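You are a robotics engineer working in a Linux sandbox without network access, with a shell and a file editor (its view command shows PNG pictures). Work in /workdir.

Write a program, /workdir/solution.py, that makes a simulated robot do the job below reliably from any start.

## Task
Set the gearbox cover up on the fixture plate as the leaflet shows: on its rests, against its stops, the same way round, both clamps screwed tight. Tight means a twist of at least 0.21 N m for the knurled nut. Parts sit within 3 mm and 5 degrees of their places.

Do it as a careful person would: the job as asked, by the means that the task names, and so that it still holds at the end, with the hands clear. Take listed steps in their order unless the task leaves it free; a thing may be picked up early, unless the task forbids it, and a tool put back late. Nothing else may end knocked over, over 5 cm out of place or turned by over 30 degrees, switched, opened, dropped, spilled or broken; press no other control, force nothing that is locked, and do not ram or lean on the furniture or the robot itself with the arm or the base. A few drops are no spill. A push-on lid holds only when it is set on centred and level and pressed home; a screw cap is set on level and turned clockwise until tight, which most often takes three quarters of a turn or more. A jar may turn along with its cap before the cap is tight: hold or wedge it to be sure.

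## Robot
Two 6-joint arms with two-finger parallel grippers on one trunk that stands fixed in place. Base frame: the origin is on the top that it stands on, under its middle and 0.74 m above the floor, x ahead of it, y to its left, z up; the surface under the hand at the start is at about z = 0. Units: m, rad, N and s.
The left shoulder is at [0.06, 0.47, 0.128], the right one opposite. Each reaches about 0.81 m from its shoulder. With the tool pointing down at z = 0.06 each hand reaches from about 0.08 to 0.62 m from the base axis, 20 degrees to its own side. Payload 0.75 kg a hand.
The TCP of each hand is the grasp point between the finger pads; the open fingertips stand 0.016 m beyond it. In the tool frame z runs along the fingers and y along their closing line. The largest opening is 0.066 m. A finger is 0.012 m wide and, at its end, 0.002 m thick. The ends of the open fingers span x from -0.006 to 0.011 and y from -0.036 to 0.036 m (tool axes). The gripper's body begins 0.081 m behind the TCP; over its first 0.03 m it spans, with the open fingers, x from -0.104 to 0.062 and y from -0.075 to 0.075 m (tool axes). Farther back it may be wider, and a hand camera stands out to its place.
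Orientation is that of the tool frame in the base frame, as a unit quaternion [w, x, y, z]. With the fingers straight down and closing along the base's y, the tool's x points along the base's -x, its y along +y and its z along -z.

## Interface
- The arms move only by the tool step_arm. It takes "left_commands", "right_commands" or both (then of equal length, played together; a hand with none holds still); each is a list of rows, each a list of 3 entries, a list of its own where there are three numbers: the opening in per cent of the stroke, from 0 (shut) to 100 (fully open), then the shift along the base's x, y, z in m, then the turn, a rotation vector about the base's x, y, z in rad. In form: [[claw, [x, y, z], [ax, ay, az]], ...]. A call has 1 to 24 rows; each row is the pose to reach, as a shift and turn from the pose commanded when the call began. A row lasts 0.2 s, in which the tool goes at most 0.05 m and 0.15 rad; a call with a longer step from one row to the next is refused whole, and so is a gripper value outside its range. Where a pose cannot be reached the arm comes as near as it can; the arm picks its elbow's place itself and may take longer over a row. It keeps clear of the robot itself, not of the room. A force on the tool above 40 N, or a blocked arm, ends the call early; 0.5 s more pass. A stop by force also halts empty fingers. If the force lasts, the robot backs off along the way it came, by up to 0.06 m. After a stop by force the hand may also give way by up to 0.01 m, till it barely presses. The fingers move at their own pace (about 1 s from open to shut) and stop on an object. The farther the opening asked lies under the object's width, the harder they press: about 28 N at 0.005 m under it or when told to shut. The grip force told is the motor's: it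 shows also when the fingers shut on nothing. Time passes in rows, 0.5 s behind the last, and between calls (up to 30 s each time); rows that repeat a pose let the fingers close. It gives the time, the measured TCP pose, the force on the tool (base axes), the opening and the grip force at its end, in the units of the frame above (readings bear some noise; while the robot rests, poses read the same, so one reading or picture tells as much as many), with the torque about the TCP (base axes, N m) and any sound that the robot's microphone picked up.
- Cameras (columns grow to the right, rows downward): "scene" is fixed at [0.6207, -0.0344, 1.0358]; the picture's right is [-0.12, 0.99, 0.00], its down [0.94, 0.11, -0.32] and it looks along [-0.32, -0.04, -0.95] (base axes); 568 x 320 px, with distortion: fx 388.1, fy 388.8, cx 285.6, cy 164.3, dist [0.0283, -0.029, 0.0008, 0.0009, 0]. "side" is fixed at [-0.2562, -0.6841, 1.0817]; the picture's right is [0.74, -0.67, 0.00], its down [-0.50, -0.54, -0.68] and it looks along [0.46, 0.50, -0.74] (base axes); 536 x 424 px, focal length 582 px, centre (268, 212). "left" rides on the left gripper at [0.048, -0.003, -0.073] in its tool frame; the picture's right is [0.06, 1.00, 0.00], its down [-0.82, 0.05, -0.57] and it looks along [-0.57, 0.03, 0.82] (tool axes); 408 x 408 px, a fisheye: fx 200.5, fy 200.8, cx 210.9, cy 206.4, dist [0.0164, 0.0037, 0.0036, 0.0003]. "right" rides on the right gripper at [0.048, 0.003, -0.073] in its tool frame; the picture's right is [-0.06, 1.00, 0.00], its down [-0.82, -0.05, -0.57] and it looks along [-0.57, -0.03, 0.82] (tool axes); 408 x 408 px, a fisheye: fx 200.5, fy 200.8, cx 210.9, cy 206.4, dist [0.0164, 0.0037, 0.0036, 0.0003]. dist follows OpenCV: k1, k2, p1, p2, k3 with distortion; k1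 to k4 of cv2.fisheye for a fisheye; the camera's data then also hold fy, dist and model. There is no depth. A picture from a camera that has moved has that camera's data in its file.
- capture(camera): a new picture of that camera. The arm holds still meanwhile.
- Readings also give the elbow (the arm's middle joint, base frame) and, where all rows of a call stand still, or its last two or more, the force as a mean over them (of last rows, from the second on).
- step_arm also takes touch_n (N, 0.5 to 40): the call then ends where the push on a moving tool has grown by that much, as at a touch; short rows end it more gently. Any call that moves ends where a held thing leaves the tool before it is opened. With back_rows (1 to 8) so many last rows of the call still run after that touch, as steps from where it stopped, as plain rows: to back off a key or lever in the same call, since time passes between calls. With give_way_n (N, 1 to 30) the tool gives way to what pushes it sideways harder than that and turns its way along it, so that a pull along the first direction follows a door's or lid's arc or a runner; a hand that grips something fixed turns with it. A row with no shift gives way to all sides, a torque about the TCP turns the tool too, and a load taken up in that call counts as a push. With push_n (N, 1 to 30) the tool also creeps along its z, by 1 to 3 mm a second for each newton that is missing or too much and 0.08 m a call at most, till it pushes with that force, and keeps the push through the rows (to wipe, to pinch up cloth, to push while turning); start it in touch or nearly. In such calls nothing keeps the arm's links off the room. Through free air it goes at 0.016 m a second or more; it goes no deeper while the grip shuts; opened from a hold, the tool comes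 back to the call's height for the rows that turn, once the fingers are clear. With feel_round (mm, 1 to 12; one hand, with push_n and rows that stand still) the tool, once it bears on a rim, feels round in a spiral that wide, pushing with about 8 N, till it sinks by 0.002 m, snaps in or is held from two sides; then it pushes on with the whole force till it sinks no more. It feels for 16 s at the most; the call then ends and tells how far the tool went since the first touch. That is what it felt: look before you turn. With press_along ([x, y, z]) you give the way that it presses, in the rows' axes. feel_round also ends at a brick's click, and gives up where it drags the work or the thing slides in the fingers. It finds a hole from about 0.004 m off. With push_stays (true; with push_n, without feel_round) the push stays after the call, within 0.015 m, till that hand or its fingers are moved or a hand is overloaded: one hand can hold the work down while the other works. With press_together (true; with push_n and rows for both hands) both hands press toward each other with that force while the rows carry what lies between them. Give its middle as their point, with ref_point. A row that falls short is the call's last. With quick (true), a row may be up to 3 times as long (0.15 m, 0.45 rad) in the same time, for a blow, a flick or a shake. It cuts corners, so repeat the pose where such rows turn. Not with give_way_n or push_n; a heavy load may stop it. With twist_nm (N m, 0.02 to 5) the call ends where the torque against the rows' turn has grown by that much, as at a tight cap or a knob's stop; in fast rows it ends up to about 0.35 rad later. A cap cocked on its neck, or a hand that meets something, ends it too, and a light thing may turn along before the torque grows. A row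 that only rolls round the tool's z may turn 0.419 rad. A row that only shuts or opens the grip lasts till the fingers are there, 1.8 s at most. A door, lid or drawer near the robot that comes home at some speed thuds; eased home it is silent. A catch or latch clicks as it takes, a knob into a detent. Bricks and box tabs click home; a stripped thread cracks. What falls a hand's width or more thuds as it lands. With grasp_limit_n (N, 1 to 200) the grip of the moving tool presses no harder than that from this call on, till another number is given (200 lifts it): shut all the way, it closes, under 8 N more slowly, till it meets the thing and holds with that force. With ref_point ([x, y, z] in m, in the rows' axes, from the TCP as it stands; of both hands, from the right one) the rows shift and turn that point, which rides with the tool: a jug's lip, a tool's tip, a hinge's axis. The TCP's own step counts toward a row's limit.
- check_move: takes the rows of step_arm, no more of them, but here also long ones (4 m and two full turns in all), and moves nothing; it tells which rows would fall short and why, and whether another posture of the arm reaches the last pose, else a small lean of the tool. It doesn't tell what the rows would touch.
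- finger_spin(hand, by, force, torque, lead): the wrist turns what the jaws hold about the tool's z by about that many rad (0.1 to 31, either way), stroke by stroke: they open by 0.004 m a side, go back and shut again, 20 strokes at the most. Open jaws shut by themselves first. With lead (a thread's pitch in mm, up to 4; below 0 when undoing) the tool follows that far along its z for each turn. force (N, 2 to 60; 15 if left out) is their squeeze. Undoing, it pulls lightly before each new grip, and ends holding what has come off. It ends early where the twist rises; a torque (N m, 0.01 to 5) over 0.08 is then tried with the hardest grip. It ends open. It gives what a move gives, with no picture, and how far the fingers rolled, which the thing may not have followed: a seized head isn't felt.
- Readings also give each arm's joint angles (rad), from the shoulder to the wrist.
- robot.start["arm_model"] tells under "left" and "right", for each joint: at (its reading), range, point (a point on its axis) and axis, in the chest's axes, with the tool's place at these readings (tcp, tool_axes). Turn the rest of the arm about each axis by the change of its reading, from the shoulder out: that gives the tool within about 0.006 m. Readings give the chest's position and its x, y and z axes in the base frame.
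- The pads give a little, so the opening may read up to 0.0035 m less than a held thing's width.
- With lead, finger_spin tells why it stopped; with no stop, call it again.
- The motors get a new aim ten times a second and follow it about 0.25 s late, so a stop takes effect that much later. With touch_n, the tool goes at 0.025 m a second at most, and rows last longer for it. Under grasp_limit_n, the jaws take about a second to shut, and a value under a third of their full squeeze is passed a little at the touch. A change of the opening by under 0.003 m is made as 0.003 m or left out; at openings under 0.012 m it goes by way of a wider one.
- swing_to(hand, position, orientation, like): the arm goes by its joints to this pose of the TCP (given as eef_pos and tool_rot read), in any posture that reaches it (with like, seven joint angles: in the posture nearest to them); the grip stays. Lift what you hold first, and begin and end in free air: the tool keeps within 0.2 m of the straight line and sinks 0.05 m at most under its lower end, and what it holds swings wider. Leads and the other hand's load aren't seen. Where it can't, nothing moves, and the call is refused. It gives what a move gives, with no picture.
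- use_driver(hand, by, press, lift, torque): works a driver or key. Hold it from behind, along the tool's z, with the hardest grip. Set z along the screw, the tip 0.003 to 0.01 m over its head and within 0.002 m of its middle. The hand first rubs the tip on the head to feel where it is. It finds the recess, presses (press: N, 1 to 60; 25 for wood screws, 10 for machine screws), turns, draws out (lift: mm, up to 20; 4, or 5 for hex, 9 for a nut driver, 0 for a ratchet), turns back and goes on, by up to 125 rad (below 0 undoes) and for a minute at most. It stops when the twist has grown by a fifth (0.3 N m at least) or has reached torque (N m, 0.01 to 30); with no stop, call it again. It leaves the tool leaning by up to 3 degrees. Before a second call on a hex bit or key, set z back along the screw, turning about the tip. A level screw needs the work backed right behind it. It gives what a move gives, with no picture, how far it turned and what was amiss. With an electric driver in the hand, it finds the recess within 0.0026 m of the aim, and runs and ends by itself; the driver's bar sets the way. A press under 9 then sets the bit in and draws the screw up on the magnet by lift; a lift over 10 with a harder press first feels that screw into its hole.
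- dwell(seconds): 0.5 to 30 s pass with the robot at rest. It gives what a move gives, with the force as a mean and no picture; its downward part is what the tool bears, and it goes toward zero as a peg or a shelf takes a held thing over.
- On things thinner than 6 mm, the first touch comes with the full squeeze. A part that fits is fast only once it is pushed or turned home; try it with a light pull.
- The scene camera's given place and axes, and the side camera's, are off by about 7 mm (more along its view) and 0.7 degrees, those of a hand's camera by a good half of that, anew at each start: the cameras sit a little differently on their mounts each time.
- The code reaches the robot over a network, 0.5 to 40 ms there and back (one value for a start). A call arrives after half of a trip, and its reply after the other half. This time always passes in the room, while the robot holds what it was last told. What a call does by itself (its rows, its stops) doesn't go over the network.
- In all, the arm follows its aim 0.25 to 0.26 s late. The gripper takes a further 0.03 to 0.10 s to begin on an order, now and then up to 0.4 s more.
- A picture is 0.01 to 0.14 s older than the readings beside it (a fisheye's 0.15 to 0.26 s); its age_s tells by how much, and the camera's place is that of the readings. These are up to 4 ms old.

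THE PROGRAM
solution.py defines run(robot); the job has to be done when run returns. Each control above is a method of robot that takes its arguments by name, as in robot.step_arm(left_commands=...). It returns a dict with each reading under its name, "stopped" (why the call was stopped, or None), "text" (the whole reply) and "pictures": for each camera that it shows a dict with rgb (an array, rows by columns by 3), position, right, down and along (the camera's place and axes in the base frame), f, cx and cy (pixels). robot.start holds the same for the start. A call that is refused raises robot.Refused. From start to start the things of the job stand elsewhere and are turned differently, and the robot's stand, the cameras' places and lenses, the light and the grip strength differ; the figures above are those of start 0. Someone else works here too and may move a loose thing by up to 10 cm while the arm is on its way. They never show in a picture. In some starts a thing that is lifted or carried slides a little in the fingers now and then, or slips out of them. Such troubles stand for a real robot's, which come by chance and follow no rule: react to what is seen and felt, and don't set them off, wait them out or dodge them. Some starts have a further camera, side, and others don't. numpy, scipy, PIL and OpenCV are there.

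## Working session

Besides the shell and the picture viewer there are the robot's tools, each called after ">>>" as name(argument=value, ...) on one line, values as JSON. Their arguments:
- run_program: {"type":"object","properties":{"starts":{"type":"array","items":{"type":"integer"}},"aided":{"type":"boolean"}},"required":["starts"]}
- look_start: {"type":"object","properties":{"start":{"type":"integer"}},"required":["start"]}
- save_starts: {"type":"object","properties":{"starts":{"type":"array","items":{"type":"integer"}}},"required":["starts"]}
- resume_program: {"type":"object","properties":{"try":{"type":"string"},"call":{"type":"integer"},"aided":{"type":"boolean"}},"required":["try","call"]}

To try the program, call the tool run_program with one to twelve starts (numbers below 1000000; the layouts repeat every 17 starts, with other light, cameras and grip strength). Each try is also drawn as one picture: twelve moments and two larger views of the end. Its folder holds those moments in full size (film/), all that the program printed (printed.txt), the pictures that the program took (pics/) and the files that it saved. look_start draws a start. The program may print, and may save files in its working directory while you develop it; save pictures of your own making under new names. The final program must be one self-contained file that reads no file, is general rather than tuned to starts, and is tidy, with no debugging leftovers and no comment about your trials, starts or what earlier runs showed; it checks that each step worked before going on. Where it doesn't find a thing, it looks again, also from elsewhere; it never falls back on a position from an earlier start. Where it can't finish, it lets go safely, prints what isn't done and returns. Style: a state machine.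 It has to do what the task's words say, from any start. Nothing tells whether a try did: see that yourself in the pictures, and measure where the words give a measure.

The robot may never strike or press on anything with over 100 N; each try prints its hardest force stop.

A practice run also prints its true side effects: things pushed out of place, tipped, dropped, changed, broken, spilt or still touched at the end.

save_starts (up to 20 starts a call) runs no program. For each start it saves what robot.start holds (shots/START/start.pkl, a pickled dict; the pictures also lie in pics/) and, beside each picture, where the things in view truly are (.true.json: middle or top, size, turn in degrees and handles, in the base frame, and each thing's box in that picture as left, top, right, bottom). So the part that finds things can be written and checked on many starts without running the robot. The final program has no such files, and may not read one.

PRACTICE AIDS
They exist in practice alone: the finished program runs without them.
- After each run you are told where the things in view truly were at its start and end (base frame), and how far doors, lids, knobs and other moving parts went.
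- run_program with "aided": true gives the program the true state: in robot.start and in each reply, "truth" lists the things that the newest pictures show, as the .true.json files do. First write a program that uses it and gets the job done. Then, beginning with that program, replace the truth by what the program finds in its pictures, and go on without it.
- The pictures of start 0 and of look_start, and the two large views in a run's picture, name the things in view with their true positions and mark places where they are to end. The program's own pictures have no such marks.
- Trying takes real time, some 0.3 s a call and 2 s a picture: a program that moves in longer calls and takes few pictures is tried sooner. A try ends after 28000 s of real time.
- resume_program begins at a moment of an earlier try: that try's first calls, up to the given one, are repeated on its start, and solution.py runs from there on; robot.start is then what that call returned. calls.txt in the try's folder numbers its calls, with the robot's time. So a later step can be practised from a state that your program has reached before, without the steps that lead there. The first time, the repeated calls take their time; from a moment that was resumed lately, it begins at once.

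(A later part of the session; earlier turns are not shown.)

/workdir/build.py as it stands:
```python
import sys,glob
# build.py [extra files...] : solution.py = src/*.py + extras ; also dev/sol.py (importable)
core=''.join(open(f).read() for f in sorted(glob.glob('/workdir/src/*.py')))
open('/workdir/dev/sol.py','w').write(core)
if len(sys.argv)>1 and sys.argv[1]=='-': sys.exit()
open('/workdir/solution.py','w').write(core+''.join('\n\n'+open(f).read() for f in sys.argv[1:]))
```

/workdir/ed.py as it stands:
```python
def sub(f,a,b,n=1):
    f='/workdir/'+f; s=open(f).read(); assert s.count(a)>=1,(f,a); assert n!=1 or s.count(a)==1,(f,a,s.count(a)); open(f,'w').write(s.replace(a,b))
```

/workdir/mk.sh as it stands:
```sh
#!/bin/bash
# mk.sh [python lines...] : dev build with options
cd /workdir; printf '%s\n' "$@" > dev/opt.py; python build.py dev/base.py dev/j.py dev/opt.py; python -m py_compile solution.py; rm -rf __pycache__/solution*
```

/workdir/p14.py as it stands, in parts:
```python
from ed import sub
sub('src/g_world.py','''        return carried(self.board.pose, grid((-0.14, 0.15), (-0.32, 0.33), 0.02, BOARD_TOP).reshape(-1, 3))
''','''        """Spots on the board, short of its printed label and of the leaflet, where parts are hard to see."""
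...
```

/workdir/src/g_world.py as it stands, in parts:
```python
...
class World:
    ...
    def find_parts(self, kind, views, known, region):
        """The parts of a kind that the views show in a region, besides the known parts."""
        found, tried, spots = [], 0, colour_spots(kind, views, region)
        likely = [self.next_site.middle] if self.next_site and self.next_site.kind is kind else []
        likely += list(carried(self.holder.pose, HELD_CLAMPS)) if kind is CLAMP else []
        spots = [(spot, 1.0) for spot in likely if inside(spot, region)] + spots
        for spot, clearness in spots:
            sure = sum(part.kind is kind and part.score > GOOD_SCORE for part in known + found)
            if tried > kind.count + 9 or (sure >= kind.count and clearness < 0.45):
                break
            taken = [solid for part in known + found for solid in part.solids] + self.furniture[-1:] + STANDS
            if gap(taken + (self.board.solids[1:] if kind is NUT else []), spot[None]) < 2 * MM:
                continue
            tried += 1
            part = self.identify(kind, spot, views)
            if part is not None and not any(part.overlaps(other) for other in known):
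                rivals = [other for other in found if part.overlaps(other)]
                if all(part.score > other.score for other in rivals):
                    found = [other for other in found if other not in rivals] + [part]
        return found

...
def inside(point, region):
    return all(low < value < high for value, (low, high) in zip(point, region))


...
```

```bash
cd /workdir && cat src/f_match.py
```

```text
# ----------------------------------------------------------------------------------------------
# Finding things: their edges, drawn into several views, are matched with the edges seen there
# ----------------------------------------------------------------------------------------------

SIGHT_STEPS = np.array([1, 2.5, 5, 8, 12, 17, 24, 32, 44])[:, None, None] * MM
# How far a thing may well be from where it is supposed: along the base's axes, and about them.
LYING = np.r_[20 * MM, 20 * MM, 2 * MM, [10 * DEG] * 3]
STANDING = np.r_[20 * MM, 20 * MM, 0.8 * MM, 0.02 * DEG, 0.02 * DEG, 30 * DEG]
SETTLED = np.r_[3 * MM, 3 * MM, MM, DEG, DEG, 3 * DEG]
TURNED = np.r_[MM, MM, 0.3 * MM, 0.2 * DEG, 0.2 * DEG, 2 * DEG]
NEARBY = np.r_[2 * MM, 2 * MM, 0.5 * MM, 1.5 * DEG, 1.5 * DEG, 1.5 * DEG]


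class Outline:
    """The edges of a thing, or of some of its solids, as a view would show them."""

    def __init__(self, thing, view, solids=None):
        kind, self.view = thing.kind, view
        eye = carried(inv(thing.pose), view.pose[:3, 3])
        edges = [solid.edges(eye, kind.spacing) for solid in solids or kind.solids + kind.marks]
        points, tangents = map(np.vstack, zip(*edges))
        sharp = np.ones(len(points), bool)   # ribs tell a direction, but no place
        if kind.knurled:
            ribs = kind.solids[0].wall(eye, 3 * MM)
            points, tangents = np.vstack([points, ribs]), np.vstack([tangents, 0 * ribs + EZ])
            sharp = np.r_[sharp, np.zeros(len(ribs), bool)]
        sight = points + SIGHT_STEPS * unit(eye - points)
        bare = np.min([solid.distance(sight).min(0) for solid in kind.solids], axis=0) > -0.3 * MM
        points, tangents = carried(thing.pose, points[bare]), tangents[bare] @ thing.pose[:3, :3].T
        shown = view.shows(points) if bare.any() else bare[bare]
        self.share = shown.sum() / max(1, len(shown))
        points, tangents, self.sharp = points[shown], tangents[shown], sharp[bare][shown]
        self.pixels = view.project(points)
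        # How the pixels move with a shift of the thing, and with a turn about its middle.
        self.slide = (view.project(points[:, None] + MM * np.eye(3)) - self.pixels[:, None]) / MM
        self.normals = unit((tangents[:, None] @ self.slide)[:, 0, ::-1] * [1, -1])
        push = (self.slide @ self.normals[..., None])[..., 0]
        self.slopes = np.hstack([push, np.cross(points - thing.middle, push)])

    def support(self, shifts):
        """For each shift of the thing, the sum over the points of how clearly an edge runs there."""
        xx, xy, yy = np.moveaxis(sample(self.view.edges, self.pixels + np.tensordot(shifts, self.slide, (1, 1))), -1, 0)
        x, y = self.normals.T
        return (((xx - yy) * (x * x - y * y) + 4 * xy * x * y) / (xx + yy + 0.025 ** 2)).sum(1)

    def offsets(self, reach):
        """How far along its normal the nearest clear edge lies from each point, and its weight."""
        steps = np.arange(-4.5, 4.6, 0.5)
        tones = sample(self.view.tone, self.pixels[:, None] + steps[:, None] * self.normals[:, None])
        change = norm(tones[:, 3:] - tones[:, :-3], axis=2) / sample(self.view.level, self.pixels)[:, None]
        steps = steps[:-3] + 0.75
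        before, peak, after = change[:, :-2], change[:, 1:-1], change[:, 2:]
        merit = ((peak >= before) & (peak >= after)) * peak / (peak + 0.1) * np.exp(-0.5 * (steps[1:-1] / reach) ** 2)
        best = np.arange(len(merit)), merit.argmax(1)
        fraction = (after - before)[best] / (2 * (2 * peak - before - after)[best] + 1e-6)
        weights = merit[best] ** 2 * self.sharp * min(1.0, 25 / (self.sharp.sum() + 1e-6))
        return steps[1:-1][best[1]] + 0.5 * np.clip(fraction, -0.5, 0.5), weights


def outlines(thing, views, solids=None):
    near = [view for view in views if unit(thing.middle - view.pose[:3, 3]) @ view.pose[:3, 2] > 0.1]
    return [outline for outline in (Outline(thing, view, solids) for view in near) if len(outline.pixels) >= 8]


def edge_scores(lines, shifts):
    return sum(line.support(shifts) for line in lines) / sum(len(line.pixels) / line.share ** 0.5 for line in lines)


def colour_share(thing, views):
    """How much of the main body has its kind's colour."""
    body = thing.solids[0]
    points = carried(body.pose, np.array(list(itertools.product((-0.55, 0, 0.55), repeat=3))) * body.half)
    found = np.concatenate([view.colour(thing.kind.colour, view.project(points))[view.shows(points)] for view in views])
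    return found.mean() if len(found) else 0.0


def silhouette_fit(thing, views):
    """How much more of its kind's colour there is inside the main body's silhouette than just outside it."""
    body, insides, outsides = thing.solids[0], [], []
    reach = norm(body.half[1:]) + 4 * MM
    disc, depths = grid((-reach, reach), (-reach, reach), 1.5 * MM).reshape(-1, 3), np.arange(-reach, reach, MM)
    for view in views:
        points = carried(along_axis(view.pose[:3, 3] - thing.middle, thing.middle), disc)
        off = body.distance(points + depths[:, None, None] * unit(view.pose[:3, 3] - points)).min(0)
        colour, shown = view.colour(thing.kind.colour, view.project(points)), view.shows(points)
        insides += list(colour[shown & (off < -MM)])
        outsides += list(colour[shown & (off > MM) & (off < 4 * MM)])
    return np.mean(insides) - np.mean(outsides) if insides and outsides else 0.0


def flip_score(pin, views):
    """How clearly a peg shows on the wrong end of a pin, whose head looks the same either way up."""
    flipped = pin.pose @ shift(2 * pin.kind.middle) @ turn(EX * math.pi)
    lines = outlines(Thing(pin.kind, flipped), views, pin.kind.solids[1:])
    return edge_scores(lines, grid((-MM, 1.1 * MM), (-MM, 1.1 * MM), MM).reshape(-1, 3)).max() if lines else 0.0


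def pin_bonus(pin, views):
    """What is added to the score of a pin's edges, for its colour and for a bare top."""
    return 0.5 * max(silhouette_fit(pin, views) - 0.7, -0.25) - 0.4 * max(flip_score(pin, views) - 0.2, 0)


def refined(thing, views, freedom, axes=np.eye(3)):
    """Draw a thing onto the nearest edges. Freedom says how far it may well be off along and about the axes."""
    start, kind, score = thing.pose @ shift(thing.kind.middle), thing.kind, 0.0
    both = np.kron(np.eye(2), axes)
    stiffness = both / freedom ** 2 @ both.T
    if kind.round:
        stiffness[3:, 3:] += np.outer(start[:3, 2], start[:3, 2]) / DEG ** 2
    pose = start
    for reach in (2.5, 2, 1.5, 1.2, 1, 1):
        lines = outlines(Thing(kind, pose @ shift(-kind.middle)), views)
        if not lines:
            return Thing(kind, thing.pose)
        offsets, weights = map(np.concatenate, zip(*(line.offsets(reach) for line in lines)))
        slopes, gone, step = np.vstack([line.slopes for line in lines]), difference(start, pose), np.zeros(6)
        for _ in range(3):
            trust = slopes.T * weights / (1 + ((offsets - slopes @ step) / (0.6 * reach)) ** 2)
            step = np.linalg.solve(trust @ slopes + stiffness, trust @ offsets - stiffness @ gone)
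        pose, score = displaced(pose, step), edge_scores(lines, step[None, :3])[0]
    thing = Thing(kind, pose @ shift(-kind.middle))
    thing.score = score * min(1.0, 0.3 + 2 * colour_share(thing, views))
    return thing


def squared(fit, views):
    """A fit, or a clearly better one that is turned a little about the vertical."""
    for angle in () if fit.kind.round else (2, -2, 4, -4):
        pose = shift(fit.middle) @ turn(EZ * angle * DEG) @ shift(-fit.middle) @ fit.pose
        other = refined(Thing(fit.kind, pose), views, TURNED)
        if other.score > fit.score + 0.06:
            return squared(other, views)
    return fit


def matches(kind, poses, views, radius, step, keep=5):
    """The best fits of a thing to views, starting from poses that may be off by a radius on the level."""
    shifts = grid((-radius, radius + 1e-6), (-radius, radius + 1e-6), step).reshape(-1, 3)
    rough = []
    for pose in poses:
        lines = outlines(Thing(kind, pose), views)
        if lines:
            scores = edge_scores(lines, shifts)
            rough.append(Thing(kind, shift(shifts[scores.argmax()]) @ pose, scores.max()))
    rough.sort(key=lambda thing: -thing.score)
    return [refined(thing, views, STANDING if abs(thing.pose[2, 2]) > 0.999 else LYING) for thing in rough[:keep]]


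def attitudes(kind):
    """The ways in which a part may lie."""
    def all_round(count, *tilts):
        return [turn(EZ * 2 * math.pi * k / count) @ turn(tilt) for tilt in tilts for k in range(count)]

    if kind is COVER:
        return all_round(48, 0 * EY)
    if kind is CLAMP:
        return all_round(24, TOE_DOWN, 90 * DEG * EX, *np.outer((0, 90, -90, 180), DEG * EY))
    tilts = (36, 58, 90, 130) if kind is NUT else (72, 90, 108)
    return all_round(1, 0 * EY, 180 * DEG * EY) + all_round(16, *np.outer(tilts, DEG * EY))


def resting_pose(kind, attitude, place, floor):
    """A part in an attitude on a floor, with its middle over a place."""
    middle = carried(attitude, kind.middle)
    return shift(*place[:2] - middle[:2], floor - carried(attitude, kind.skin)[:, 2].min()) @ attitude


def resting_poses(kind, place, floors):
    return [resting_pose(kind, attitude, place, floor) for attitude in attitudes(kind) for floor in floors
            if not (kind is CLAMP and attitude[2, 2] > 0.99 and floor < BOARD_TOP + MM)]


def sought(thing, views):
    """The best fit of a thing within a few millimetres of where it is supposed."""
    offsets = grid((-2.5 * MM, 3 * MM), (-2.5 * MM, 3 * MM), 2.5 * MM).reshape(-1, 3)
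    fits = [refined(Thing(thing.kind, shift(offset) @ thing.pose), views, SETTLED) for offset in offsets]
    return squared(max(fits, key=lambda fit: fit.score - 15 * norm(fit.middle - thing.middle)), views)


def colour_map(views, colour, ground):
    """How much a level grid of points shows a colour, as a mean over the views that see them."""
    total, weight = np.zeros((2,) + ground.shape[:2], np.float32)
    for view in views:
        pixels, distance = view.project(ground), norm(ground - view.pose[:3, 3], axis=2)
        trust = sample(view.free, pixels) * (distance < 0.42) * (0.25 / distance) ** 3
        total += trust * view.colour(colour, pixels)
        weight += trust
    return total / (weight + 0.3)


def footprint_kernels(kind, spacing):
    """Filters that answer to a part's main body seen from above, against its surroundings."""
    body = Solid(np.eye(4), kind.solids[0].half, kind.round)
    reach = math.ceil((norm(body.half) + 9 * MM) / spacing) * spacing
    cells = grid((-reach, reach + 1e-6), (-reach, reach + 1e-6), spacing)
    for attitude in attitudes(kind):
        if attitude[2, 2] > -0.01 and attitude[0, 1] <= 0:
            off = np.min([body.placed(attitude).distance(cells + z * MM * EZ) for z in (-6, -3, 0, 3, 6)], axis=0)
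            inside, around = off < -MM, (off > 2 * MM) & (off < 9 * MM)
            yield (inside / inside.sum() - around / around.sum()).astype(np.float32)


def colour_spots(kind, views, region):
    """Places where the views agree on a patch of a part's colour and shape, each with its clearness."""
    ground, kernels = grid(*region[:2], 2 * MM), list(footprint_kernels(kind, 2 * MM))
    heights = np.arange(10 * MM, region[2][1], 12 * MM)
    maps = [colour_map(views, kind.colour, ground + height * EZ) for height in heights]
    layers = [np.max([cv2.filter2D(shown, -1, kernel) for kernel in kernels], axis=0) for shown in maps]
    best, span = np.max(layers, axis=0), 2 * round(max(kind.solids[0].half) / (2.5 * MM)) + 1
    peaks = (best == cv2.dilate(best, np.ones((span, span)))) & (best > 0.15)
    spots = ground[peaks] + heights[np.argmax(layers, axis=0)[peaks], None] * EZ
    return sorted(zip(spots, best[peaks]), key=lambda entry: -entry[1])
```

```bash
cd /workdir && python - <<'E'
from ed import sub
sub('src/g_world.py',"spots = [(spot, 1.0) for spot in likely if inside(spot, region)] + spots","spots = [(spot, 1.0) for spot in likely if inside(spot[:2], region)] + spots")
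E
cat src/a_base.py src/b_arm.py
```

```text
"""Set the gearbox cover up on the fixture plate: rests, stops, cover, clamps, nuts.

The program is a state machine (class Job). It first calibrates both arms and their cameras on the
plate's grid of holes. From then on it looks, chooses the first step of the leaflet that is still
open, fetches a part for it, fits the part and checks the result.

Lengths are in metres, angles in radians, and a pose is a 4 x 4 matrix in the base frame.
"""
import itertools
import math
from dataclasses import dataclass, field
from enum import Enum, auto
from functools import cache, cached_property

import cv2
import numpy as np
from scipy.optimize import least_squares
from scipy.spatial import cKDTree

# ----------------------------------------------------------------------------------------------
# Geometry
# ----------------------------------------------------------------------------------------------

MM = 0.001
DEG = math.pi / 180
EX, EY, EZ = np.eye(3)
inv = np.linalg.inv
norm = np.linalg.norm


def unit(vector):
    return vector / (norm(vector, axis=-1, keepdims=True) + 1e-12)


def shift(*offset):
    """The pose that shifts by a vector, or by x, y and z."""
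    pose = np.eye(4)
    pose[:3, 3] = np.ravel(offset)
    return pose


def turn(vector):
    """The pose that turns about the origin by a rotation vector."""
    pose = np.eye(4)
    pose[:3, :3] = cv2.Rodrigues(np.array(vector, float))[0]
    return pose


def turn_vector(pose):
    return cv2.Rodrigues(pose[:3, :3])[0].ravel()


def twist(vector):
    """The pose for six numbers: a shift and a rotation vector."""
    return shift(vector[:3]) @ turn(vector[3:])


def untwist(pose):
    return np.r_[pose[:3, 3], turn_vector(pose)]


def difference(start, end):
    """The shift and the turn, along the base's axes, that lead from one pose to another."""
    return np.r_[end[:3, 3] - start[:3, 3], turn_vector(end @ inv(start))]


def displaced(pose, change):
    """The inverse of difference."""
    return shift(pose[:3, 3] + change[:3]) @ turn(change[3:]) @ shift(-pose[:3, 3]) @ pose


def carried(pose, points):
    """Points given in a pose's own frame, in the frame that the pose is given in."""
    return np.asarray(points) @ pose[:3, :3].T + pose[:3, 3]


def axes_pose(x, y, z, position):
    left, _, right = np.linalg.svd(np.column_stack([x, y, z]))
    pose = shift(position)
    pose[:3, :3] = left @ right
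    return pose


def along_axis(axis, position):
    """A pose with the given z axis, for round things."""
    axis = unit(np.asarray(axis, float))
    side = unit(np.cross(EZ, axis)) if abs(axis[2]) < 0.95 else unit(np.cross(axis, EX))
    return axes_pose(np.cross(side, axis), side, axis, position)


def angle_between(first, second):
    return math.acos(np.clip(unit(first) @ unit(second), -1, 1))


def heading(pose):
    return math.atan2(pose[1, 0], pose[0, 0])


def levelled(pose, height):
    return shift(pose[0, 3], pose[1, 3], height) @ turn(EZ * heading(pose))


def gauss_newton(residual, size, rounds=3):
    """The small vector that minimises a nearly linear residual."""
    vector = np.zeros(size)
    for _ in range(rounds):
        value = residual(vector)
        slope = np.column_stack([(residual(vector + 3e-5 * e) - value) / 3e-5 for e in np.eye(size)])
        vector = vector - np.linalg.solve(slope.T @ slope + 1e-6 * np.eye(size), slope.T @ value)
    return vector


@dataclass
class Solid:
    """A box, or a cylinder along its z, given by its middle and its half sizes."""
    pose: np.ndarray
    half: np.ndarray
    round: bool = False

    def placed(self, pose):
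        return Solid(pose @ self.pose, self.half, self.round)

    def distance(self, points):
        """Signed distance of points from the surface."""
        local = np.abs((points - self.pose[:3, 3]) @ self.pose[:3, :3])
        if self.round:
            over = np.stack([np.hypot(local[..., 0], local[..., 1]), local[..., 2]], -1) - self.half[1:]
        else:
            over = local - self.half
        return norm(np.maximum(over, 0), axis=-1) + np.minimum(over.max(-1), 0)

    def edges(self, eye, spacing):
        """Points on the edges and outlines that face an eye, and the edges' directions there."""
        eye, half, lines, points, tangents = carried(inv(self.pose), eye), self.half, [], [], []
        if self.round:
            around = np.linspace(0, 2 * math.pi, max(10, round(2 * math.pi * half[0] / spacing)), endpoint=False)
            radial = np.column_stack([np.cos(around), np.sin(around), 0 * around])
            for end in (1, -1) if half[2] else (1,):
                shown = radial[(radial @ eye > half[0]) | (end * eye[2] > half[2]) | (half[2] == 0)]
                points.append(shown * half[0] + end * half[2] * EZ)
                tangents.append(shown[:, [1, 0, 2]] * [-1, 1, 0])
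            if norm(eye[:2]) > half[0]:
                bearings = math.atan2(eye[1], eye[0]) + math.acos(half[0] / norm(eye[:2])) * np.array([1, -1])
                lines = [(2, half[0] * np.array([math.cos(b), math.sin(b), 0])) for b in bearings]
        else:
            for axis, signs in itertools.product(range(3), itertools.product((1, -1), repeat=2)):
                corner = np.insert(signs, axis, 0)
                if (corner * eye > half).any():
                    lines.append((axis, corner * half))
        for axis, middle in lines:
            steps = np.linspace(-1, 1, round(2 * half[axis] / spacing) + 2)[1:-1, None]
            points.append(middle + steps * half[axis] * np.eye(3)[axis])
            tangents.append(np.ones_like(steps) * np.eye(3)[axis])
        return carried(self.pose, np.vstack(points)), np.vstack(tangents) @ self.pose[:3, :3].T

    def wall(self, eye, spacing):
        """Points on that part of a cylinder's wall which faces an eye."""
        around = np.arange(0, 2 * math.pi, spacing / self.half[0])
        radial = np.column_stack([np.cos(around), np.sin(around), 0 * around])
        facing = radial[radial @ unit(carried(inv(self.pose), eye)) > 0.5] * self.half[0]
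        return carried(self.pose, np.vstack([facing + EZ * self.half[2] * z for z in (-0.4, 0, 0.4)]))

    def skin(self, spacing):
        """Points all over the surface."""
        ticks = [np.linspace(-h, h, math.ceil(2 * h / spacing) + 1) for h in self.half]
        if self.round:
            around = np.linspace(0, 2 * math.pi, math.ceil(2 * math.pi * self.half[0] / spacing) + 4)
            points = [(self.half[0] * math.cos(a), self.half[0] * math.sin(a), z)
                      for a in around for z in ticks[2]]
        else:
            points = [p for p in itertools.product(*ticks) if np.isclose(np.abs(p), self.half).any()]
        return carried(self.pose, points)


def box(x, y, z):
    """A box from its ranges in millimetres."""
    ranges = np.array([x, y, z]) * MM
    return Solid(shift(ranges.mean(1)), np.ptp(ranges, axis=1) / 2)


def cylinder(diameter, z, at=(0, 0)):
    """An upright cylinder from its diameter, its range of z and its place, in millimetres."""
    half = np.array([diameter, diameter, z[1] - z[0]]) * MM / 2
    return Solid(shift(np.array([*at, np.mean(z)]) * MM), half, True)


class Setback(Exception):
    """A step did not work out; the job recovers and tries again."""


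# ----------------------------------------------------------------------------------------------
# Arms
# ----------------------------------------------------------------------------------------------

SHOULDER = np.array([0.06, 0.47, 0.1282])
ELBOW_OFFSET, LINK, HAND_LENGTH = 0.05955, 0.3, 0.1998
JOINT_LOW = np.array([-3.0, -1.7, 0.45, -3.0, 0.25, -3.0])
JOINT_HIGH = np.array([3.0, 1.17, 3.0, 3.0, 2.14, 3.0])
LEVER = np.array([0.5, 0.5, 0.35, 0.2, 0.2, 0.05])  # about how far a joint moves the fingers per radian
FRICTION_BAND = np.array([[1, 26, 7, 0, 2, 2], [7, 48, 19, 7, 11, 10]]) * 1e-3   # how far an aim can turn idly
STROKE = 0.066
# Typical errors of the joint readings, of the place of an arm's foot, and of its camera's mount.
BUILD_ERRORS = np.r_[np.array([0.5, 0.5, 0.5, 3, 3, 3]) * DEG,
                     np.array([7, 7, 2]) * MM, [0.5 * DEG] * 3, np.array([4, 4, 6]) * MM, [0.5 * DEG] * 3]

# Sections of a finger in the tool frame, in millimetres: z, lowest x, highest x, thickness.
FINGER = np.array([[16.5, -2.5, 7, 2], [0, -7.5, 11, 7], [-40, -20, 22, 20], [-57, -25, 27, 29],
                   [-81, -25, 27, 29]]) * MM
HAND_BODY = [box((-30, 32), (-75, 75), (-111, -81)), box((-104, -30), (-23, 23), (-135, -88)),
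             box((32, 62), (-16, 16), (-105, -73)), cylinder(90, (-240, -111))]
BODY_POINTS = np.vstack([solid.skin(12 * MM) for solid in HAND_BODY])


def within_limits(joints):
    return bool((joints > JOINT_LOW).all() and (joints < JOINT_HIGH).all())


def finger_sections(opening, side, depths):
    """The four corners of one finger (side is 1 or -1) at each of some values of the tool's z."""
    low, high, thick = (np.interp(-depths, -FINGER[:, 0], FINGER[:, k]) for k in (1, 2, 3))
    corners = [(x, side * (opening / 2 + y), depths) for x in (low, high) for y in (0 * thick, thick)]
    return np.array(corners).transpose(2, 0, 1)


@cache
def finger_points(opening):
    depths = np.r_[16.5:-20:-4, -20:-82:-8] * MM
    corners = np.vstack([finger_sections(opening, side, depths) for side in (1, -1)])
    return np.vstack([corners, (corners + corners[:, [2, 3, 0, 1]]) / 2,
                      (corners + corners[:, [1, 0, 3, 2]]) / 2]).reshape(-1, 3)


def quaternion_pose(quaternion, position):
    w, vector = quaternion[0], np.array(quaternion[1:])
    return shift(position) @ turn(unit(vector) * 2 * math.atan2(norm(vector), w))


def pose_quaternion(pose):
    vector = turn_vector(pose)
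    return [math.cos(norm(vector) / 2), *(unit(vector) * math.sin(norm(vector) / 2)).tolist()]


class Link:
    """The connection to the robot, with the latest readings of both arms."""

    def __init__(self, robot):
        self.robot = robot
        self.readings = robot.start

    def call(self, control, **arguments):
        try:
            self.readings = getattr(self.robot, control)(**arguments)
        except self.robot.Refused as refusal:
            raise Setback(f"{control} was refused: {refusal}") from refusal
        return self.readings


class Arm:
    """One arm. Its poses are true ones: the readings are corrected by the calibration, which gives
    an offset for each joint, the true place of the arm's foot, and the camera's mount.

    Friction makes each joint trail its aim by an amount that depends on the way it turns. The arm
    keeps learning these amounts and lets the aims lead by them.
    """

    def __init__(self, link, name):
        self.link, self.name = link, name
        self.side = 1 if name == "left" else -1
        self.shoulder = SHOULDER * [1, self.side, 1]
        self.nominal_mount = inv(self.read_pose()) @ picture_pose(link.robot.start["pictures"][name])
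        self.adjust(np.zeros(len(BUILD_ERRORS)))
        self.lead = np.array([[2, -2, 3, 2, 3, 3], [-2, -38, -11, -2, -3, -3]]) * 1e-3
        self.cast = np.zeros(2, np.float32)   # the tint that the camera gives to grey things
        self.aim = None
        self.opening = STROKE

    # Kinematics

    def adjust(self, calibration):
        """Take a calibration, given in multiples of the typical errors."""
        errors = calibration * BUILD_ERRORS
        self.offset = errors[:6]
        self.foot = shift(self.shoulder) @ twist(errors[6:12]) @ shift(-self.shoulder)
        self.mount = self.nominal_mount @ twist(errors[12:])

    def nominal_pose(self, joints):
        swivel = turn(EZ * joints[0])
        forearm = swivel @ turn(EY * (joints[1] + joints[2]))
        elbow = carried(swivel @ turn(EY * joints[1]), [ELBOW_OFFSET, 0, LINK])
        wrist = turn(EZ * joints[3]) @ turn(EY * joints[4]) @ turn(EZ * joints[5])
        return shift(self.shoulder + elbow) @ forearm @ shift(EZ * LINK) @ wrist @ shift(EZ * HAND_LENGTH)

    def nominal_joints(self, pose):
        x, y, z = pose[:3, 3] - pose[:3, 2] * HAND_LENGTH - self.shoulder
        upper, slant = math.hypot(ELBOW_OFFSET, LINK), math.atan2(ELBOW_OFFSET, LINK)
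        bend = math.acos(min(1.0, (x * x + y * y + z * z - upper ** 2 - LINK ** 2) / (2 * upper * LINK)))
        swivel = math.atan2(y, x)
        lean = (math.atan2(math.hypot(x, y), z) - slant
                - math.atan2(LINK * math.sin(bend), upper + LINK * math.cos(bend)))
        wrist = (turn(EZ * swivel) @ turn(EY * (lean + bend + slant))).T @ pose
        return np.array([swivel, lean, bend + slant, math.atan2(wrist[1, 2], wrist[0, 2]),
                         math.acos(np.clip(wrist[2, 2], -1, 1)), math.atan2(wrist[2, 1], -wrist[2, 0])])

    def forward(self, joints):
        return self.foot @ self.nominal_pose(joints + self.offset)

    def inverse(self, pose):
        return self.nominal_joints(inv(self.foot) @ pose) - self.offset

    def strain(self, pose):
        """0 for an easy posture, 1 or more near the limits, infinite out of reach."""
        joints = self.inverse(pose)
        if not within_limits(joints):
            return math.inf
        near = [(1.15 - joints[2]) / 0.45, (abs(joints[3]) - 1.8) / 0.9, (abs(joints[5]) - 2.4) / 0.4,
                (0.9 - joints[4]) / 0.5, (joints[4] - 1.9) / 0.2, (joints[1] - 0.95) / 0.2]
        return float((np.maximum(near, 0) ** 2).sum())

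    def line(self, start, end, spacing=20 * MM):
        """Joint values along a straight way, or None where the arm cannot follow it."""
        change = difference(start, end)
        count = max(1, math.ceil(max(norm(change[:3]), norm(change[3:]) * 0.25) / spacing))
        path = np.array([self.inverse(displaced(start, change * k / count)) for k in range(count + 1)])
        smooth = np.abs(np.diff(path, axis=0)).max() < 0.6
        return list(path[1:]) if smooth and all(map(within_limits, path[1:])) else None

    # Readings

    def reading(self, name):
        return self.link.readings[f"{self.name}_{name}"]

    def read_pose(self):
        return quaternion_pose(self.reading("tool_rot"), self.reading("eef_pos"))

    @property
    def joints(self):
        return self.nominal_joints(self.read_pose())

    @property
    def pose(self):
        return self.forward(self.joints)

    @property
    def width(self):
        return self.reading("width")

    def look(self):
        picture = self.link.robot.capture(camera=self.name)["pictures"][self.name]
        return View(picture, self)

    # Motion

    def send(self, changes, **options):
        """One call with a row for each change of the commanded pose. Tells of a stop."""
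        claw = float(np.clip(100 * self.opening / STROKE, 0, 100))
        rows = [[claw, change[:3].tolist(), change[3:].tolist()] for change in changes]
        stopped = self.link.call("step_arm", **{f"{self.name}_commands": rows}, **options)["stopped"]
        self.aim = self.read_pose() if stopped else displaced(self.aim, changes[-1])
        return stopped

    def play(self, aims, **options):
        """Run through commanded poses, in as many rows and calls as that takes. Tells of a stop."""
        poses, last = [], self.aim
        for aim in aims:
            change = difference(last, aim)
            count = max(1, math.ceil(max(norm(change[:3]) / 0.045, norm(change[3:]) / 0.14)))
            poses += [displaced(last, change * (k + 1) / count) for k in range(count)]
            last = aim
        while poses:
            changes = [difference(self.aim, pose) for pose in poses[:24]]
            count = next((k for k, change in enumerate(changes) if norm(change[3:]) > 2.5), len(changes))
            if self.send(changes[:count], **options):
                return self.link.readings["stopped"]
            poses = poses[count:]
        return None

    def follow(self, path, learn=True, **options):
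        """Go through joint values, with the aims leading against friction. Tells of a stop."""
        at, aim = self.joints, self.nominal_joints(self.aim)
        way, aims = np.zeros(6), []
        for joints in path:
            moves = np.abs(joints - at) * LEVER > 0.25 * MM
            way = np.where(moves, np.sign(joints - at), way)
            at = np.where(moves, joints, at)
            aim = np.where(moves, at + np.where(way > 0, *self.lead), aim)
            aims.append(self.nominal_pose(aim))
        stopped = self.play(aims + aims[-1:], **options)
        if learn and not stopped:
            found = aim - self.joints
            for row, sign in enumerate((1, -1)):
                change = np.clip(found - self.lead[row], -0.008, 0.008)
                self.lead[row] += 0.6 * change * (way == sign)
                self.lead[1 - row] = self.lead[row] - sign * np.clip(self.lead[0] - self.lead[1], *FRICTION_BAND)
        return stopped

    def go(self, path, **options):
        if path is None:
            raise Setback(f"the {self.name} arm cannot follow a planned way")
        stopped = self.follow(path, **options)
        if stopped:
            raise Setback(f"the {self.name} arm was stopped: {stopped}")

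    def move(self, pose, spacing=20 * MM, **options):
        self.go(self.line(self.pose, pose, spacing), **options)

    def settle(self, pose, tolerance=0.5 * MM, spacing=10 * MM):
        """Move to a pose in free air, and correct till the fingers are there."""
        for attempt in range(9):
            self.move(pose, spacing)
            miss = norm(difference(self.pose, pose)[:3] * [1, 1, 0.6])
            if miss < tolerance * (1 + 0.15 * attempt):
                break
            if miss > max(3, 12 - 2.5 * attempt) * MM + 4 * tolerance:
                raise Setback(f"something is in the way of the {self.name} hand")

    @property
    def slack_aim(self):
        """The aim under which the arm stays where it is and presses on nothing."""
        return self.nominal_pose(self.joints + self.lead.mean(0))

    def grip(self, opening):
        """Set the fingers' opening and wait till they are there."""
        self.opening = opening
        self.play([self.slack_aim] * 3)

    def relax(self):
        """Let up, by a command that does not depend on the aim before it."""
        self.aim = self.slack_aim
        self.link.call("swing_to", hand=self.name, position=self.aim[:3, 3].tolist(),
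                       orientation=pose_quaternion(self.aim), like=list(self.reading("joint angles")))

    def roll(self, angle, pace, **options):
        """Turn the last joint alone to an angle, by a pace per row. Tells of a stop."""
        while abs(angle - self.nominal_joints(self.aim)[5]) > 0.01:
            left = angle - self.nominal_joints(self.aim)[5]
            count = math.ceil(abs(left) / pace)
            turns = np.outer(np.linspace(0, left, count + 1)[1:25], self.aim[:3, 2])
            if self.send([np.r_[0, 0, 0, vector] for vector in turns], **options):
                return self.link.readings["stopped"]
        return None

    def feel_round(self):
        """Press the load down and feel round for the hole that it bears beside."""
        self.send([np.zeros(6)] * 3, push_n=7, feel_round=4, press_along=[0, 0, -1])
        self.relax()
```

```bash
cd /workdir && cat src/h_plan.py src/e_parts.py
```

```text
# ----------------------------------------------------------------------------------------------
# Planning: which hand takes a part how, and by which way the part gets to its site
# ----------------------------------------------------------------------------------------------

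STEEPEST_TILT = 48 * DEG   # of a hand that works near the table
HANDOVER_COST, STAGING_COST, LAYING_COST = 2.5, 2.0, 12.0
TILT_COST = 12   # per square radian, of a hand that fits a part: pressing bends a tilted wrist
MEETING_PLACES = [np.array([0.3, 0.0, height]) for height in (0.13, 0.17, 0.21, 0.25)]
PINCH = np.array([1.5, 0, 11]) * MM   # about where the pads press, in the tool frame
BACK_OFF = shift(0, 0, -70 * MM)   # from a meeting of the hands, in the tool frame


@dataclass(eq=False)
class Grasp:
    pose: np.ndarray   # of the tool, in the part's frame
    width: float
    cost: float = 0.0

    @property
    def slant(self):
        return angle_between(self.pose[:3, 2], -EZ)


def pinches(point, width, depth, pitches, yaws=(0,), roll=0, off_centre=1.5, cost=0.0):
    """Grasps on a point of a part, which the fingertips pass by a depth (millimetres and degrees)."""
    contact = np.array([off_centre * MM, 0, FINGER[0, 0] - depth * MM])
    return [Grasp(shift(np.array(point) * MM) @ lowered(yaw * DEG, pitch * DEG, roll * DEG) @ shift(-contact),
                  width * MM, cost) for yaw in yaws for pitch in pitches]


FROM_ABOVE = (0, 8, -8, 16, -16, 30, -30)
FROM_THE_SIDE = (60, -60, 90, -90, 120, -120, 180)
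BY_THE_PEG = (pinches((0, 0, -9), 6, 4.5, (105, -105, 120, -120))
              + pinches((0, 0, -6.5), 6, 4, (180, 160, -160, 145, -145)))
GRASPS = {
    REST: pinches((0, 0, 10), 16, 6, FROM_ABOVE) + BY_THE_PEG + pinches((0, 0, 8), 16, 4.5, FROM_THE_SIDE),
    STOP: (pinches((0, 0, 19), 19, 8, FROM_ABOVE) + BY_THE_PEG + pinches((0, 0, 16), 19, 5, FROM_THE_SIDE)
           + pinches((0, 0, 6), 19, 5, (105, -105, 120, -120), cost=0.7)),
    COVER: pinches((2, 0, 11), 55, 7, FROM_ABOVE, (0, 180)),
    CLAMP: (pinches((0, -3, 38), 18, 7, (0, 15, -15, 30, -30), (90, 270))
            + pinches((0, -13, 38), 18, 7, (0, 15, -15), (90, 270), cost=1.5)
            + pinches((0, 21, 38), 18, 5, (-90, -110), (90,)) + pinches((0, 21, 38), 18, 5, (90, 110), (270,))
            + pinches((0, 20, 38), 8, 6, (0,), (70, 90, 110, 250, 270, 290), roll=90)
            + pinches((0, -25, 8), 18, 5, (180, 160, -160), (90, 270))),
    NUT: (pinches((0, 0, 10), 28, 5, FROM_ABOVE + (45, -45), off_centre=0)
          + pinches((0, 0, 10), 28, 4.5, (90, -90, 105, -105, 150, -150, 180))),
}
HEEL_GRASPS = pinches((0, -23, 38), 18, 7, (0,), (90, 270))   # on a clamp that is under its nut


@dataclass
class Stance:
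    """A hand at a part."""
    arm: Arm
    grasp: Grasp
    tool: np.ndarray
    opening: float   # of the fingers before they shut, or after they let go
    cost: float


@dataclass
class Way:
    """One trip of a part. Where the two stances belong to different arms, it is handed over.
    With no target, it is only laid down where it is easier to get at."""
    take: Stance
    put: Stance
    target: Thing
    cost: float


def spins(kind, step):
    """The turns about its z that leave a part as it is."""
    return [turn(EZ * angle * DEG) for angle in range(0, 360, step if kind.round else 360)]


@cache
def pairings(kind, give, take):
    """Poses of a taking hand, in the frame of a giving one, in which the hands keep clear of each other."""
    def fingers(grasp):
        return np.vstack([finger_points(grasp.width + room * MM) for room in (0, 7, 14)])

    tips, whole = cKDTree(fingers(give)), cKDTree(np.vstack([fingers(give), BODY_POINTS]))
    poses = [inv(give.pose) @ spin @ take.pose for spin in spins(kind, 90)]
    return [pose for pose in poses if angle_between(pose[:3, 2], EZ) > 70 * DEG
            and tips.query(carried(pose, fingers(take)))[0].min() > 3.5 * MM
            and whole.query(carried(pose, BODY_POINTS))[0].min() > 20 * MM]


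class Planner:
    """Finds the cheapest way for one part, in the world as it is now."""

    def __init__(self, world, part):
        self.world, self.part, self.kind = world, part, part.kind
        self.solids = world.obstacles(without=[part])
        self.stance = cache(self.best_stance)

    def best_stance(self, place, arm, grasp):
        """The easiest way for an arm to have a grasp on the part at a place, if there is one."""
        pose = along_axis(place.pose[:3, 2], place.pose[:3, 3]) if self.kind.round else place.pose
        options = []
        for spin in spins(self.kind, 15):
            tool = pose @ spin @ grasp.pose
            tilt, twisted = angle_between(tool[:3, 2], -EZ), abs(tool[2, 1])
            if tilt < STEEPEST_TILT and (twisted < 0.1 or not self.kind.round):
                effort = grasp.cost + arm.strain(tool) + 0.5 * arm.strain(shift(EZ * 40 * MM) @ tool)
                options.append((effort + 1.5 * tilt ** 2 + 0.02 * arm.inverse(tool)[5] ** 2, tool))
        best = None
        for effort, tool in sorted(options, key=lambda option: option[0]):
            if effort > (best.cost if best else 4.0):
                break
            for room, penalty in ((14 * MM, 0.0), (8 * MM, 0.8)):
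                opening = min(STROKE, grasp.width + room)
                tips = np.vstack([finger_points(opening), finger_points(grasp.width)])
                clear = min(hand_gap(self.solids, shift(EZ * height * MM) @ tool, tips) for height in (4, 14, 28))
                cost = effort + penalty + (max(0.0, 6.5 * MM - clear) / (2 * MM)) ** 2
                if (clear > 1.5 * MM and (best is None or cost < best.cost)
                        and hand_gap(self.solids, tool, tips) > 0.5 * MM):
                    best = Stance(arm, grasp, tool, opening, cost)
        return best

    def stances(self, place):
        found = (self.stance(place, arm, grasp) for arm in self.world.arms for grasp in GRASPS[self.kind])
        return [stance for stance in found if stance]

    def best_way(self, takes, target, final, handing=True):
        """The cheapest trip to a target that begins with one of some stances, if there is one."""
        ways = []
        for take in takes:
            puts = [self.stance(target, take.arm, take.grasp)]
            if handing and take.grasp.slant > 70 * DEG:
                puts += [put for put in self.stances(target)
                         if put.arm is not take.arm and pairings(self.kind, take.grasp, put.grasp)]
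            for put in puts:
                if put and not (final and self.kind is NUT and put.grasp.slant > 6 * DEG):
                    ways.append(Way(take, put, target, take.cost + put.cost + HANDOVER_COST * (put.arm is not take.arm)
                                    + TILT_COST * put.grasp.slant ** 2 * self.world.on_plate(target)))
        return min(ways, key=lambda way: way.cost, default=None)

    def stages(self):
        """Free places where the part can be put down right side up, those that suit both arms first."""
        world, kind = self.world, self.kind
        if kind in PINS:
            attitude, outline = np.eye(4), kind.skin[kind.skin[:, 2] >= 0]
            poses = [world.plate @ shift(hole(name)) for name in SPARE_HOLES]
        else:
            attitude = resting_pose(kind, turn(TOE_DOWN * (kind is CLAMP)), np.zeros(3), 0.0)
            outline, overhang = carried(attitude, kind.skin) * [1, 1, 0], (15 if kind is COVER else 1) * MM
            yaws = [0] if kind.round else np.arange(0, 360, 30) * DEG
            poses = [shift(spot) @ turn(EZ * yaw) for spot in world.board_spots() for yaw in yaws]
            poses = [pose for pose in poses if world.board.solids[0].distance(carried(pose, outline)).max() < overhang]
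        poses.sort(key=lambda pose: max(norm(pose[:2, 3] - arm.shoulder[:2]) for arm in world.arms))
        free = (pose for pose in poses if gap(self.solids, carried(pose, outline + EZ * 9 * MM)) > 8 * MM)
        return [Thing(kind, pose @ attitude) for pose in itertools.islice(free, 10 if kind.round else 150)]

    def plan(self, takes, site, direct=True):
        """The first trip of the part toward its site: right there, or to a stage for a new grasp."""
        best = self.best_way(takes, site, True) if direct else None
        if best is None or best.cost > STAGING_COST + best.take.cost:
            for stage in self.stages():
                first = self.best_way(takes, stage, False)
                onward = first and self.best_way(self.stances(stage), site, True, handing=False)
                if onward:
                    first.cost += onward.cost + STAGING_COST
                    best = first if best is None or first.cost < best.cost else best
                    if first.cost < first.take.cost + STAGING_COST + 0.7:
                        break
        ways = [Way(take, None, None, take.cost + LAYING_COST) for take in takes]
        return best or min(ways, key=lambda way: way.cost, default=None)

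    def roomy_spot(self, arm, grasp, tips, site):
        """A tool pose that rests a hand's load on a near and roomy spot of the board, if possible so that
        there is a way from there to its site."""
        attitude = arm.pose if angle_between(arm.pose[:3, 2], -EZ) < STEEPEST_TILT else DOWN
        standing = [solid for solid in self.solids if solid.pose[2, 3] > BOARD_TOP]
        options = []
        for spot, yaw in itertools.product(self.world.board_spots(), range(0, 360, 45)):
            pose = turn(EZ * yaw * DEG) @ attitude
            pose[:3, 3] = spot - EZ * (tips @ pose[2, :3]).min()
            room = hand_gap(standing, pose, tips) if arm.strain(pose) < 1 else 0.0
            if room > 3 * MM:
                within = (BOARD.solids[0].half - np.abs(carried(inv(self.world.board.pose), spot)))[:2].min()
                options.append((arm.strain(pose) + 6 * norm(spot - self.part.middle)
                                - 100 * min(room, 20 * MM) - 30 * min(within, 70 * MM), pose))
        if not options:
            raise Setback(f"there is no room for the {self.kind.name} on the board")
        poses = [pose for _, pose in sorted(options, key=lambda option: option[0])]
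        return next((pose for pose in poses[:12]
                     if self.best_way(self.stances(Thing(self.kind, pose @ inv(grasp.pose))), site, True)), poses[0])

    def meeting(self, giver, give, taker, take):
        """The poses of the two hands for a handover."""
        angles = np.arange(-90, 91, 30) * DEG
        turns = [lowered(yaw * DEG, pitch, roll) for yaw in range(0, 360, 30) for pitch in angles for roll in angles]
        options = []
        for place, orientation in itertools.product(MEETING_PLACES, turns):
            here = shift(place) @ orientation
            effort = giver.strain(here) + 5 * place[2]
            for there in (here @ pairing for pairing in pairings(self.kind, give, take) if effort < 3):
                comfort = sum(0.03 * (arm.inverse(pose)[[3, 5]] ** 2).sum()
                              for arm, pose in ((giver, here), (taker, there)))
                options.append((effort + taker.strain(there) + comfort, here, there))
        for effort, here, there in sorted(options, key=lambda option: option[0]):
            if effort < 6 and all(arm.strain(pose @ BACK_OFF) < 1.5 and self.apart(arm, pose)
                                  and hand_gap(self.solids, pose, finger_points(STROKE)) > 20 * MM
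                                  for arm, pose in ((giver, here), (taker, there))):
                return here, there
        raise Setback("the hands find no way to meet")

    @staticmethod
    def apart(arm, pose):
        """Whether an arm's wrist stays on its own side."""
        return arm.side * (pose[1, 3] - pose[1, 2] * HAND_LENGTH) > 0.04


# ----------------------------------------------------------------------------------------------
# The things on the table. Each part's z points up when it is fitted. A pin's frame lies under its
# head, that of all else in the underside; cover and clamps are fitted with the plate's axes.
# ----------------------------------------------------------------------------------------------

@dataclass(eq=False)
class Kind:
    name: str
    colour: str
    solids: list                                # the main body comes first
    marks: list = field(default_factory=list)   # further edges that show: holes and spots
    spacing: float = 2.5 * MM                   # of the points in its outline
    count: int = 1
    entry: float = 0.0                          # how high over its seat it meets what guides it there
    sag: float = 0.0                            # how far a hand sinks under its weight
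    knurled: bool = False                       # whether the main body's wall has ribs along z

    @cached_property
    def skin(self):
        return np.vstack([solid.skin(2 * self.spacing) for solid in self.solids])

    @property
    def round(self):
        return self.solids[0].round

    @property
    def middle(self):
        return self.solids[0].pose[:3, 3]


def circle(diameter, z, at=(0, 0)):
    return cylinder(diameter, (z, z), at)


PEG = 10 * MM
REST = Kind("rest", "brass", [cylinder(15.5, (0, 16)), cylinder(6, (-10, 0))], count=3, entry=PEG)
STOP = Kind("stop", "red", [cylinder(18.2, (0, 32)), cylinder(6, (-10, 0))], count=3, entry=PEG)
COVER = Kind("cover", "grey", [box((-64.7, 64.7), (-27, 27), (0, 18)), cylinder(31, (18, 26), at=(17, 0))],
             [circle(19, 26, at=(17, 0))] + [circle(6, 18, at=(x, y)) for x in (-58.5, 58.5) for y in (-21, 21)],
             spacing=4 * MM, entry=45 * MM, sag=13 * MM)
CLAMP = Kind("clamp", "blue", [box((-9, 9), (-29.5, 26), (34, 42)), box((-9, 9), (-29.5, -20), (0, 34))],
             [circle(9, 42)], spacing=3 * MM, count=2, entry=27 * MM)
TOE_DOWN = -36.5 * DEG * EX   # how a clamp tips over where nothing bears its toe
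NUT = Kind("nut", "steel", [cylinder(27.2, (5, 15)), cylinder(14, (0, 5))], [circle(8.4, 15), circle(8.4, 0)],
           count=2, entry=19 * MM, knurled=True)
THREAD_LENGTH = 7.5 * MM   # a nut drops over the stud's plain tip to this height over its seat
PINS = (REST, STOP)
PART_KINDS = (COVER, CLAMP, STOP, REST, NUT)   # the easiest to recognise come first

BOARD = Kind("board", "wood", [box((-160, 160), (-350, 350), (0, 12))]
             + [cylinder(18, (12, 23), at=(x, y)) for x in (-45, 20) for y in (175, 230, 285)], spacing=8 * MM)
HOLDER = Kind("clamp holder", "grey", [box((-40, 40), (-65, 65), (0, 8))]
              + [cylinder(6, (8, 48), at=(0, y)) for y in (-40, 40)]
              + [box((12, 26), (y - 9, y + 9), (8, 42)) for y in (-40, 40)], spacing=5 * MM)
HELD_CLAMPS = np.array([[0, -40, 46], [0, 40, 46]]) * MM   # the middles of clamps on the holder
LEAFLET_LEAN = turn(EY * 28 * DEG)
LEAFLET = Kind("leaflet", "grey", [box((0, 1), (-210, 210), (0, 292)).placed(LEAFLET_LEAN)], spacing=10 * MM)
STUD_LENGTH = 61 * MM
PLATE = Kind("plate", "grey", [box((-122, 122), (-84, 84), (-22, 0))]
             + [cylinder(7, (0, STUD_LENGTH / MM), hole(name)[:2] / MM) for name in STUD_HOLES])


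@dataclass(eq=False)
class Thing:
    kind: Kind
    pose: np.ndarray
    score: float = 0.0        # how well it matched the pictures
    confirmed: bool = False   # by a look from close by

    @property
    def middle(self):
        return carried(self.pose, self.kind.middle)

    @property
    def tilt(self):
        return angle_between(self.pose[:3, 2], EZ)

    @property
    def solids(self):
        return [solid.placed(self.pose) for solid in self.kind.solids]

    def matches(self, other, distance=2.5 * MM, angle=4 * DEG):
        """Whether two things are alike, and in the same place and attitude."""
        turned = (angle_between(self.pose[:3, 2], other.pose[:3, 2]) if self.kind.round
                  else norm(difference(self.pose, other.pose)[3:]))
        return self.kind is other.kind and norm(self.middle - other.middle) < distance and turned < angle

    def overlaps(self, other):
        return min(self.solids[0].distance(other.middle), other.solids[0].distance(self.middle)) < 3 * MM
```

```bash
cd /workdir && ./mk.sh "UNTIL=lambda j:j.setbacks>=9" && ls -la solution.py && du -sh runs && df -h /workdir | tail -1
```

```text
-rw-r--r-- 1 agent agent 117174 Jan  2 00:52 solution.py
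5.2G	runs
/dev/vda        252G  6.9G   75G   9% /
```

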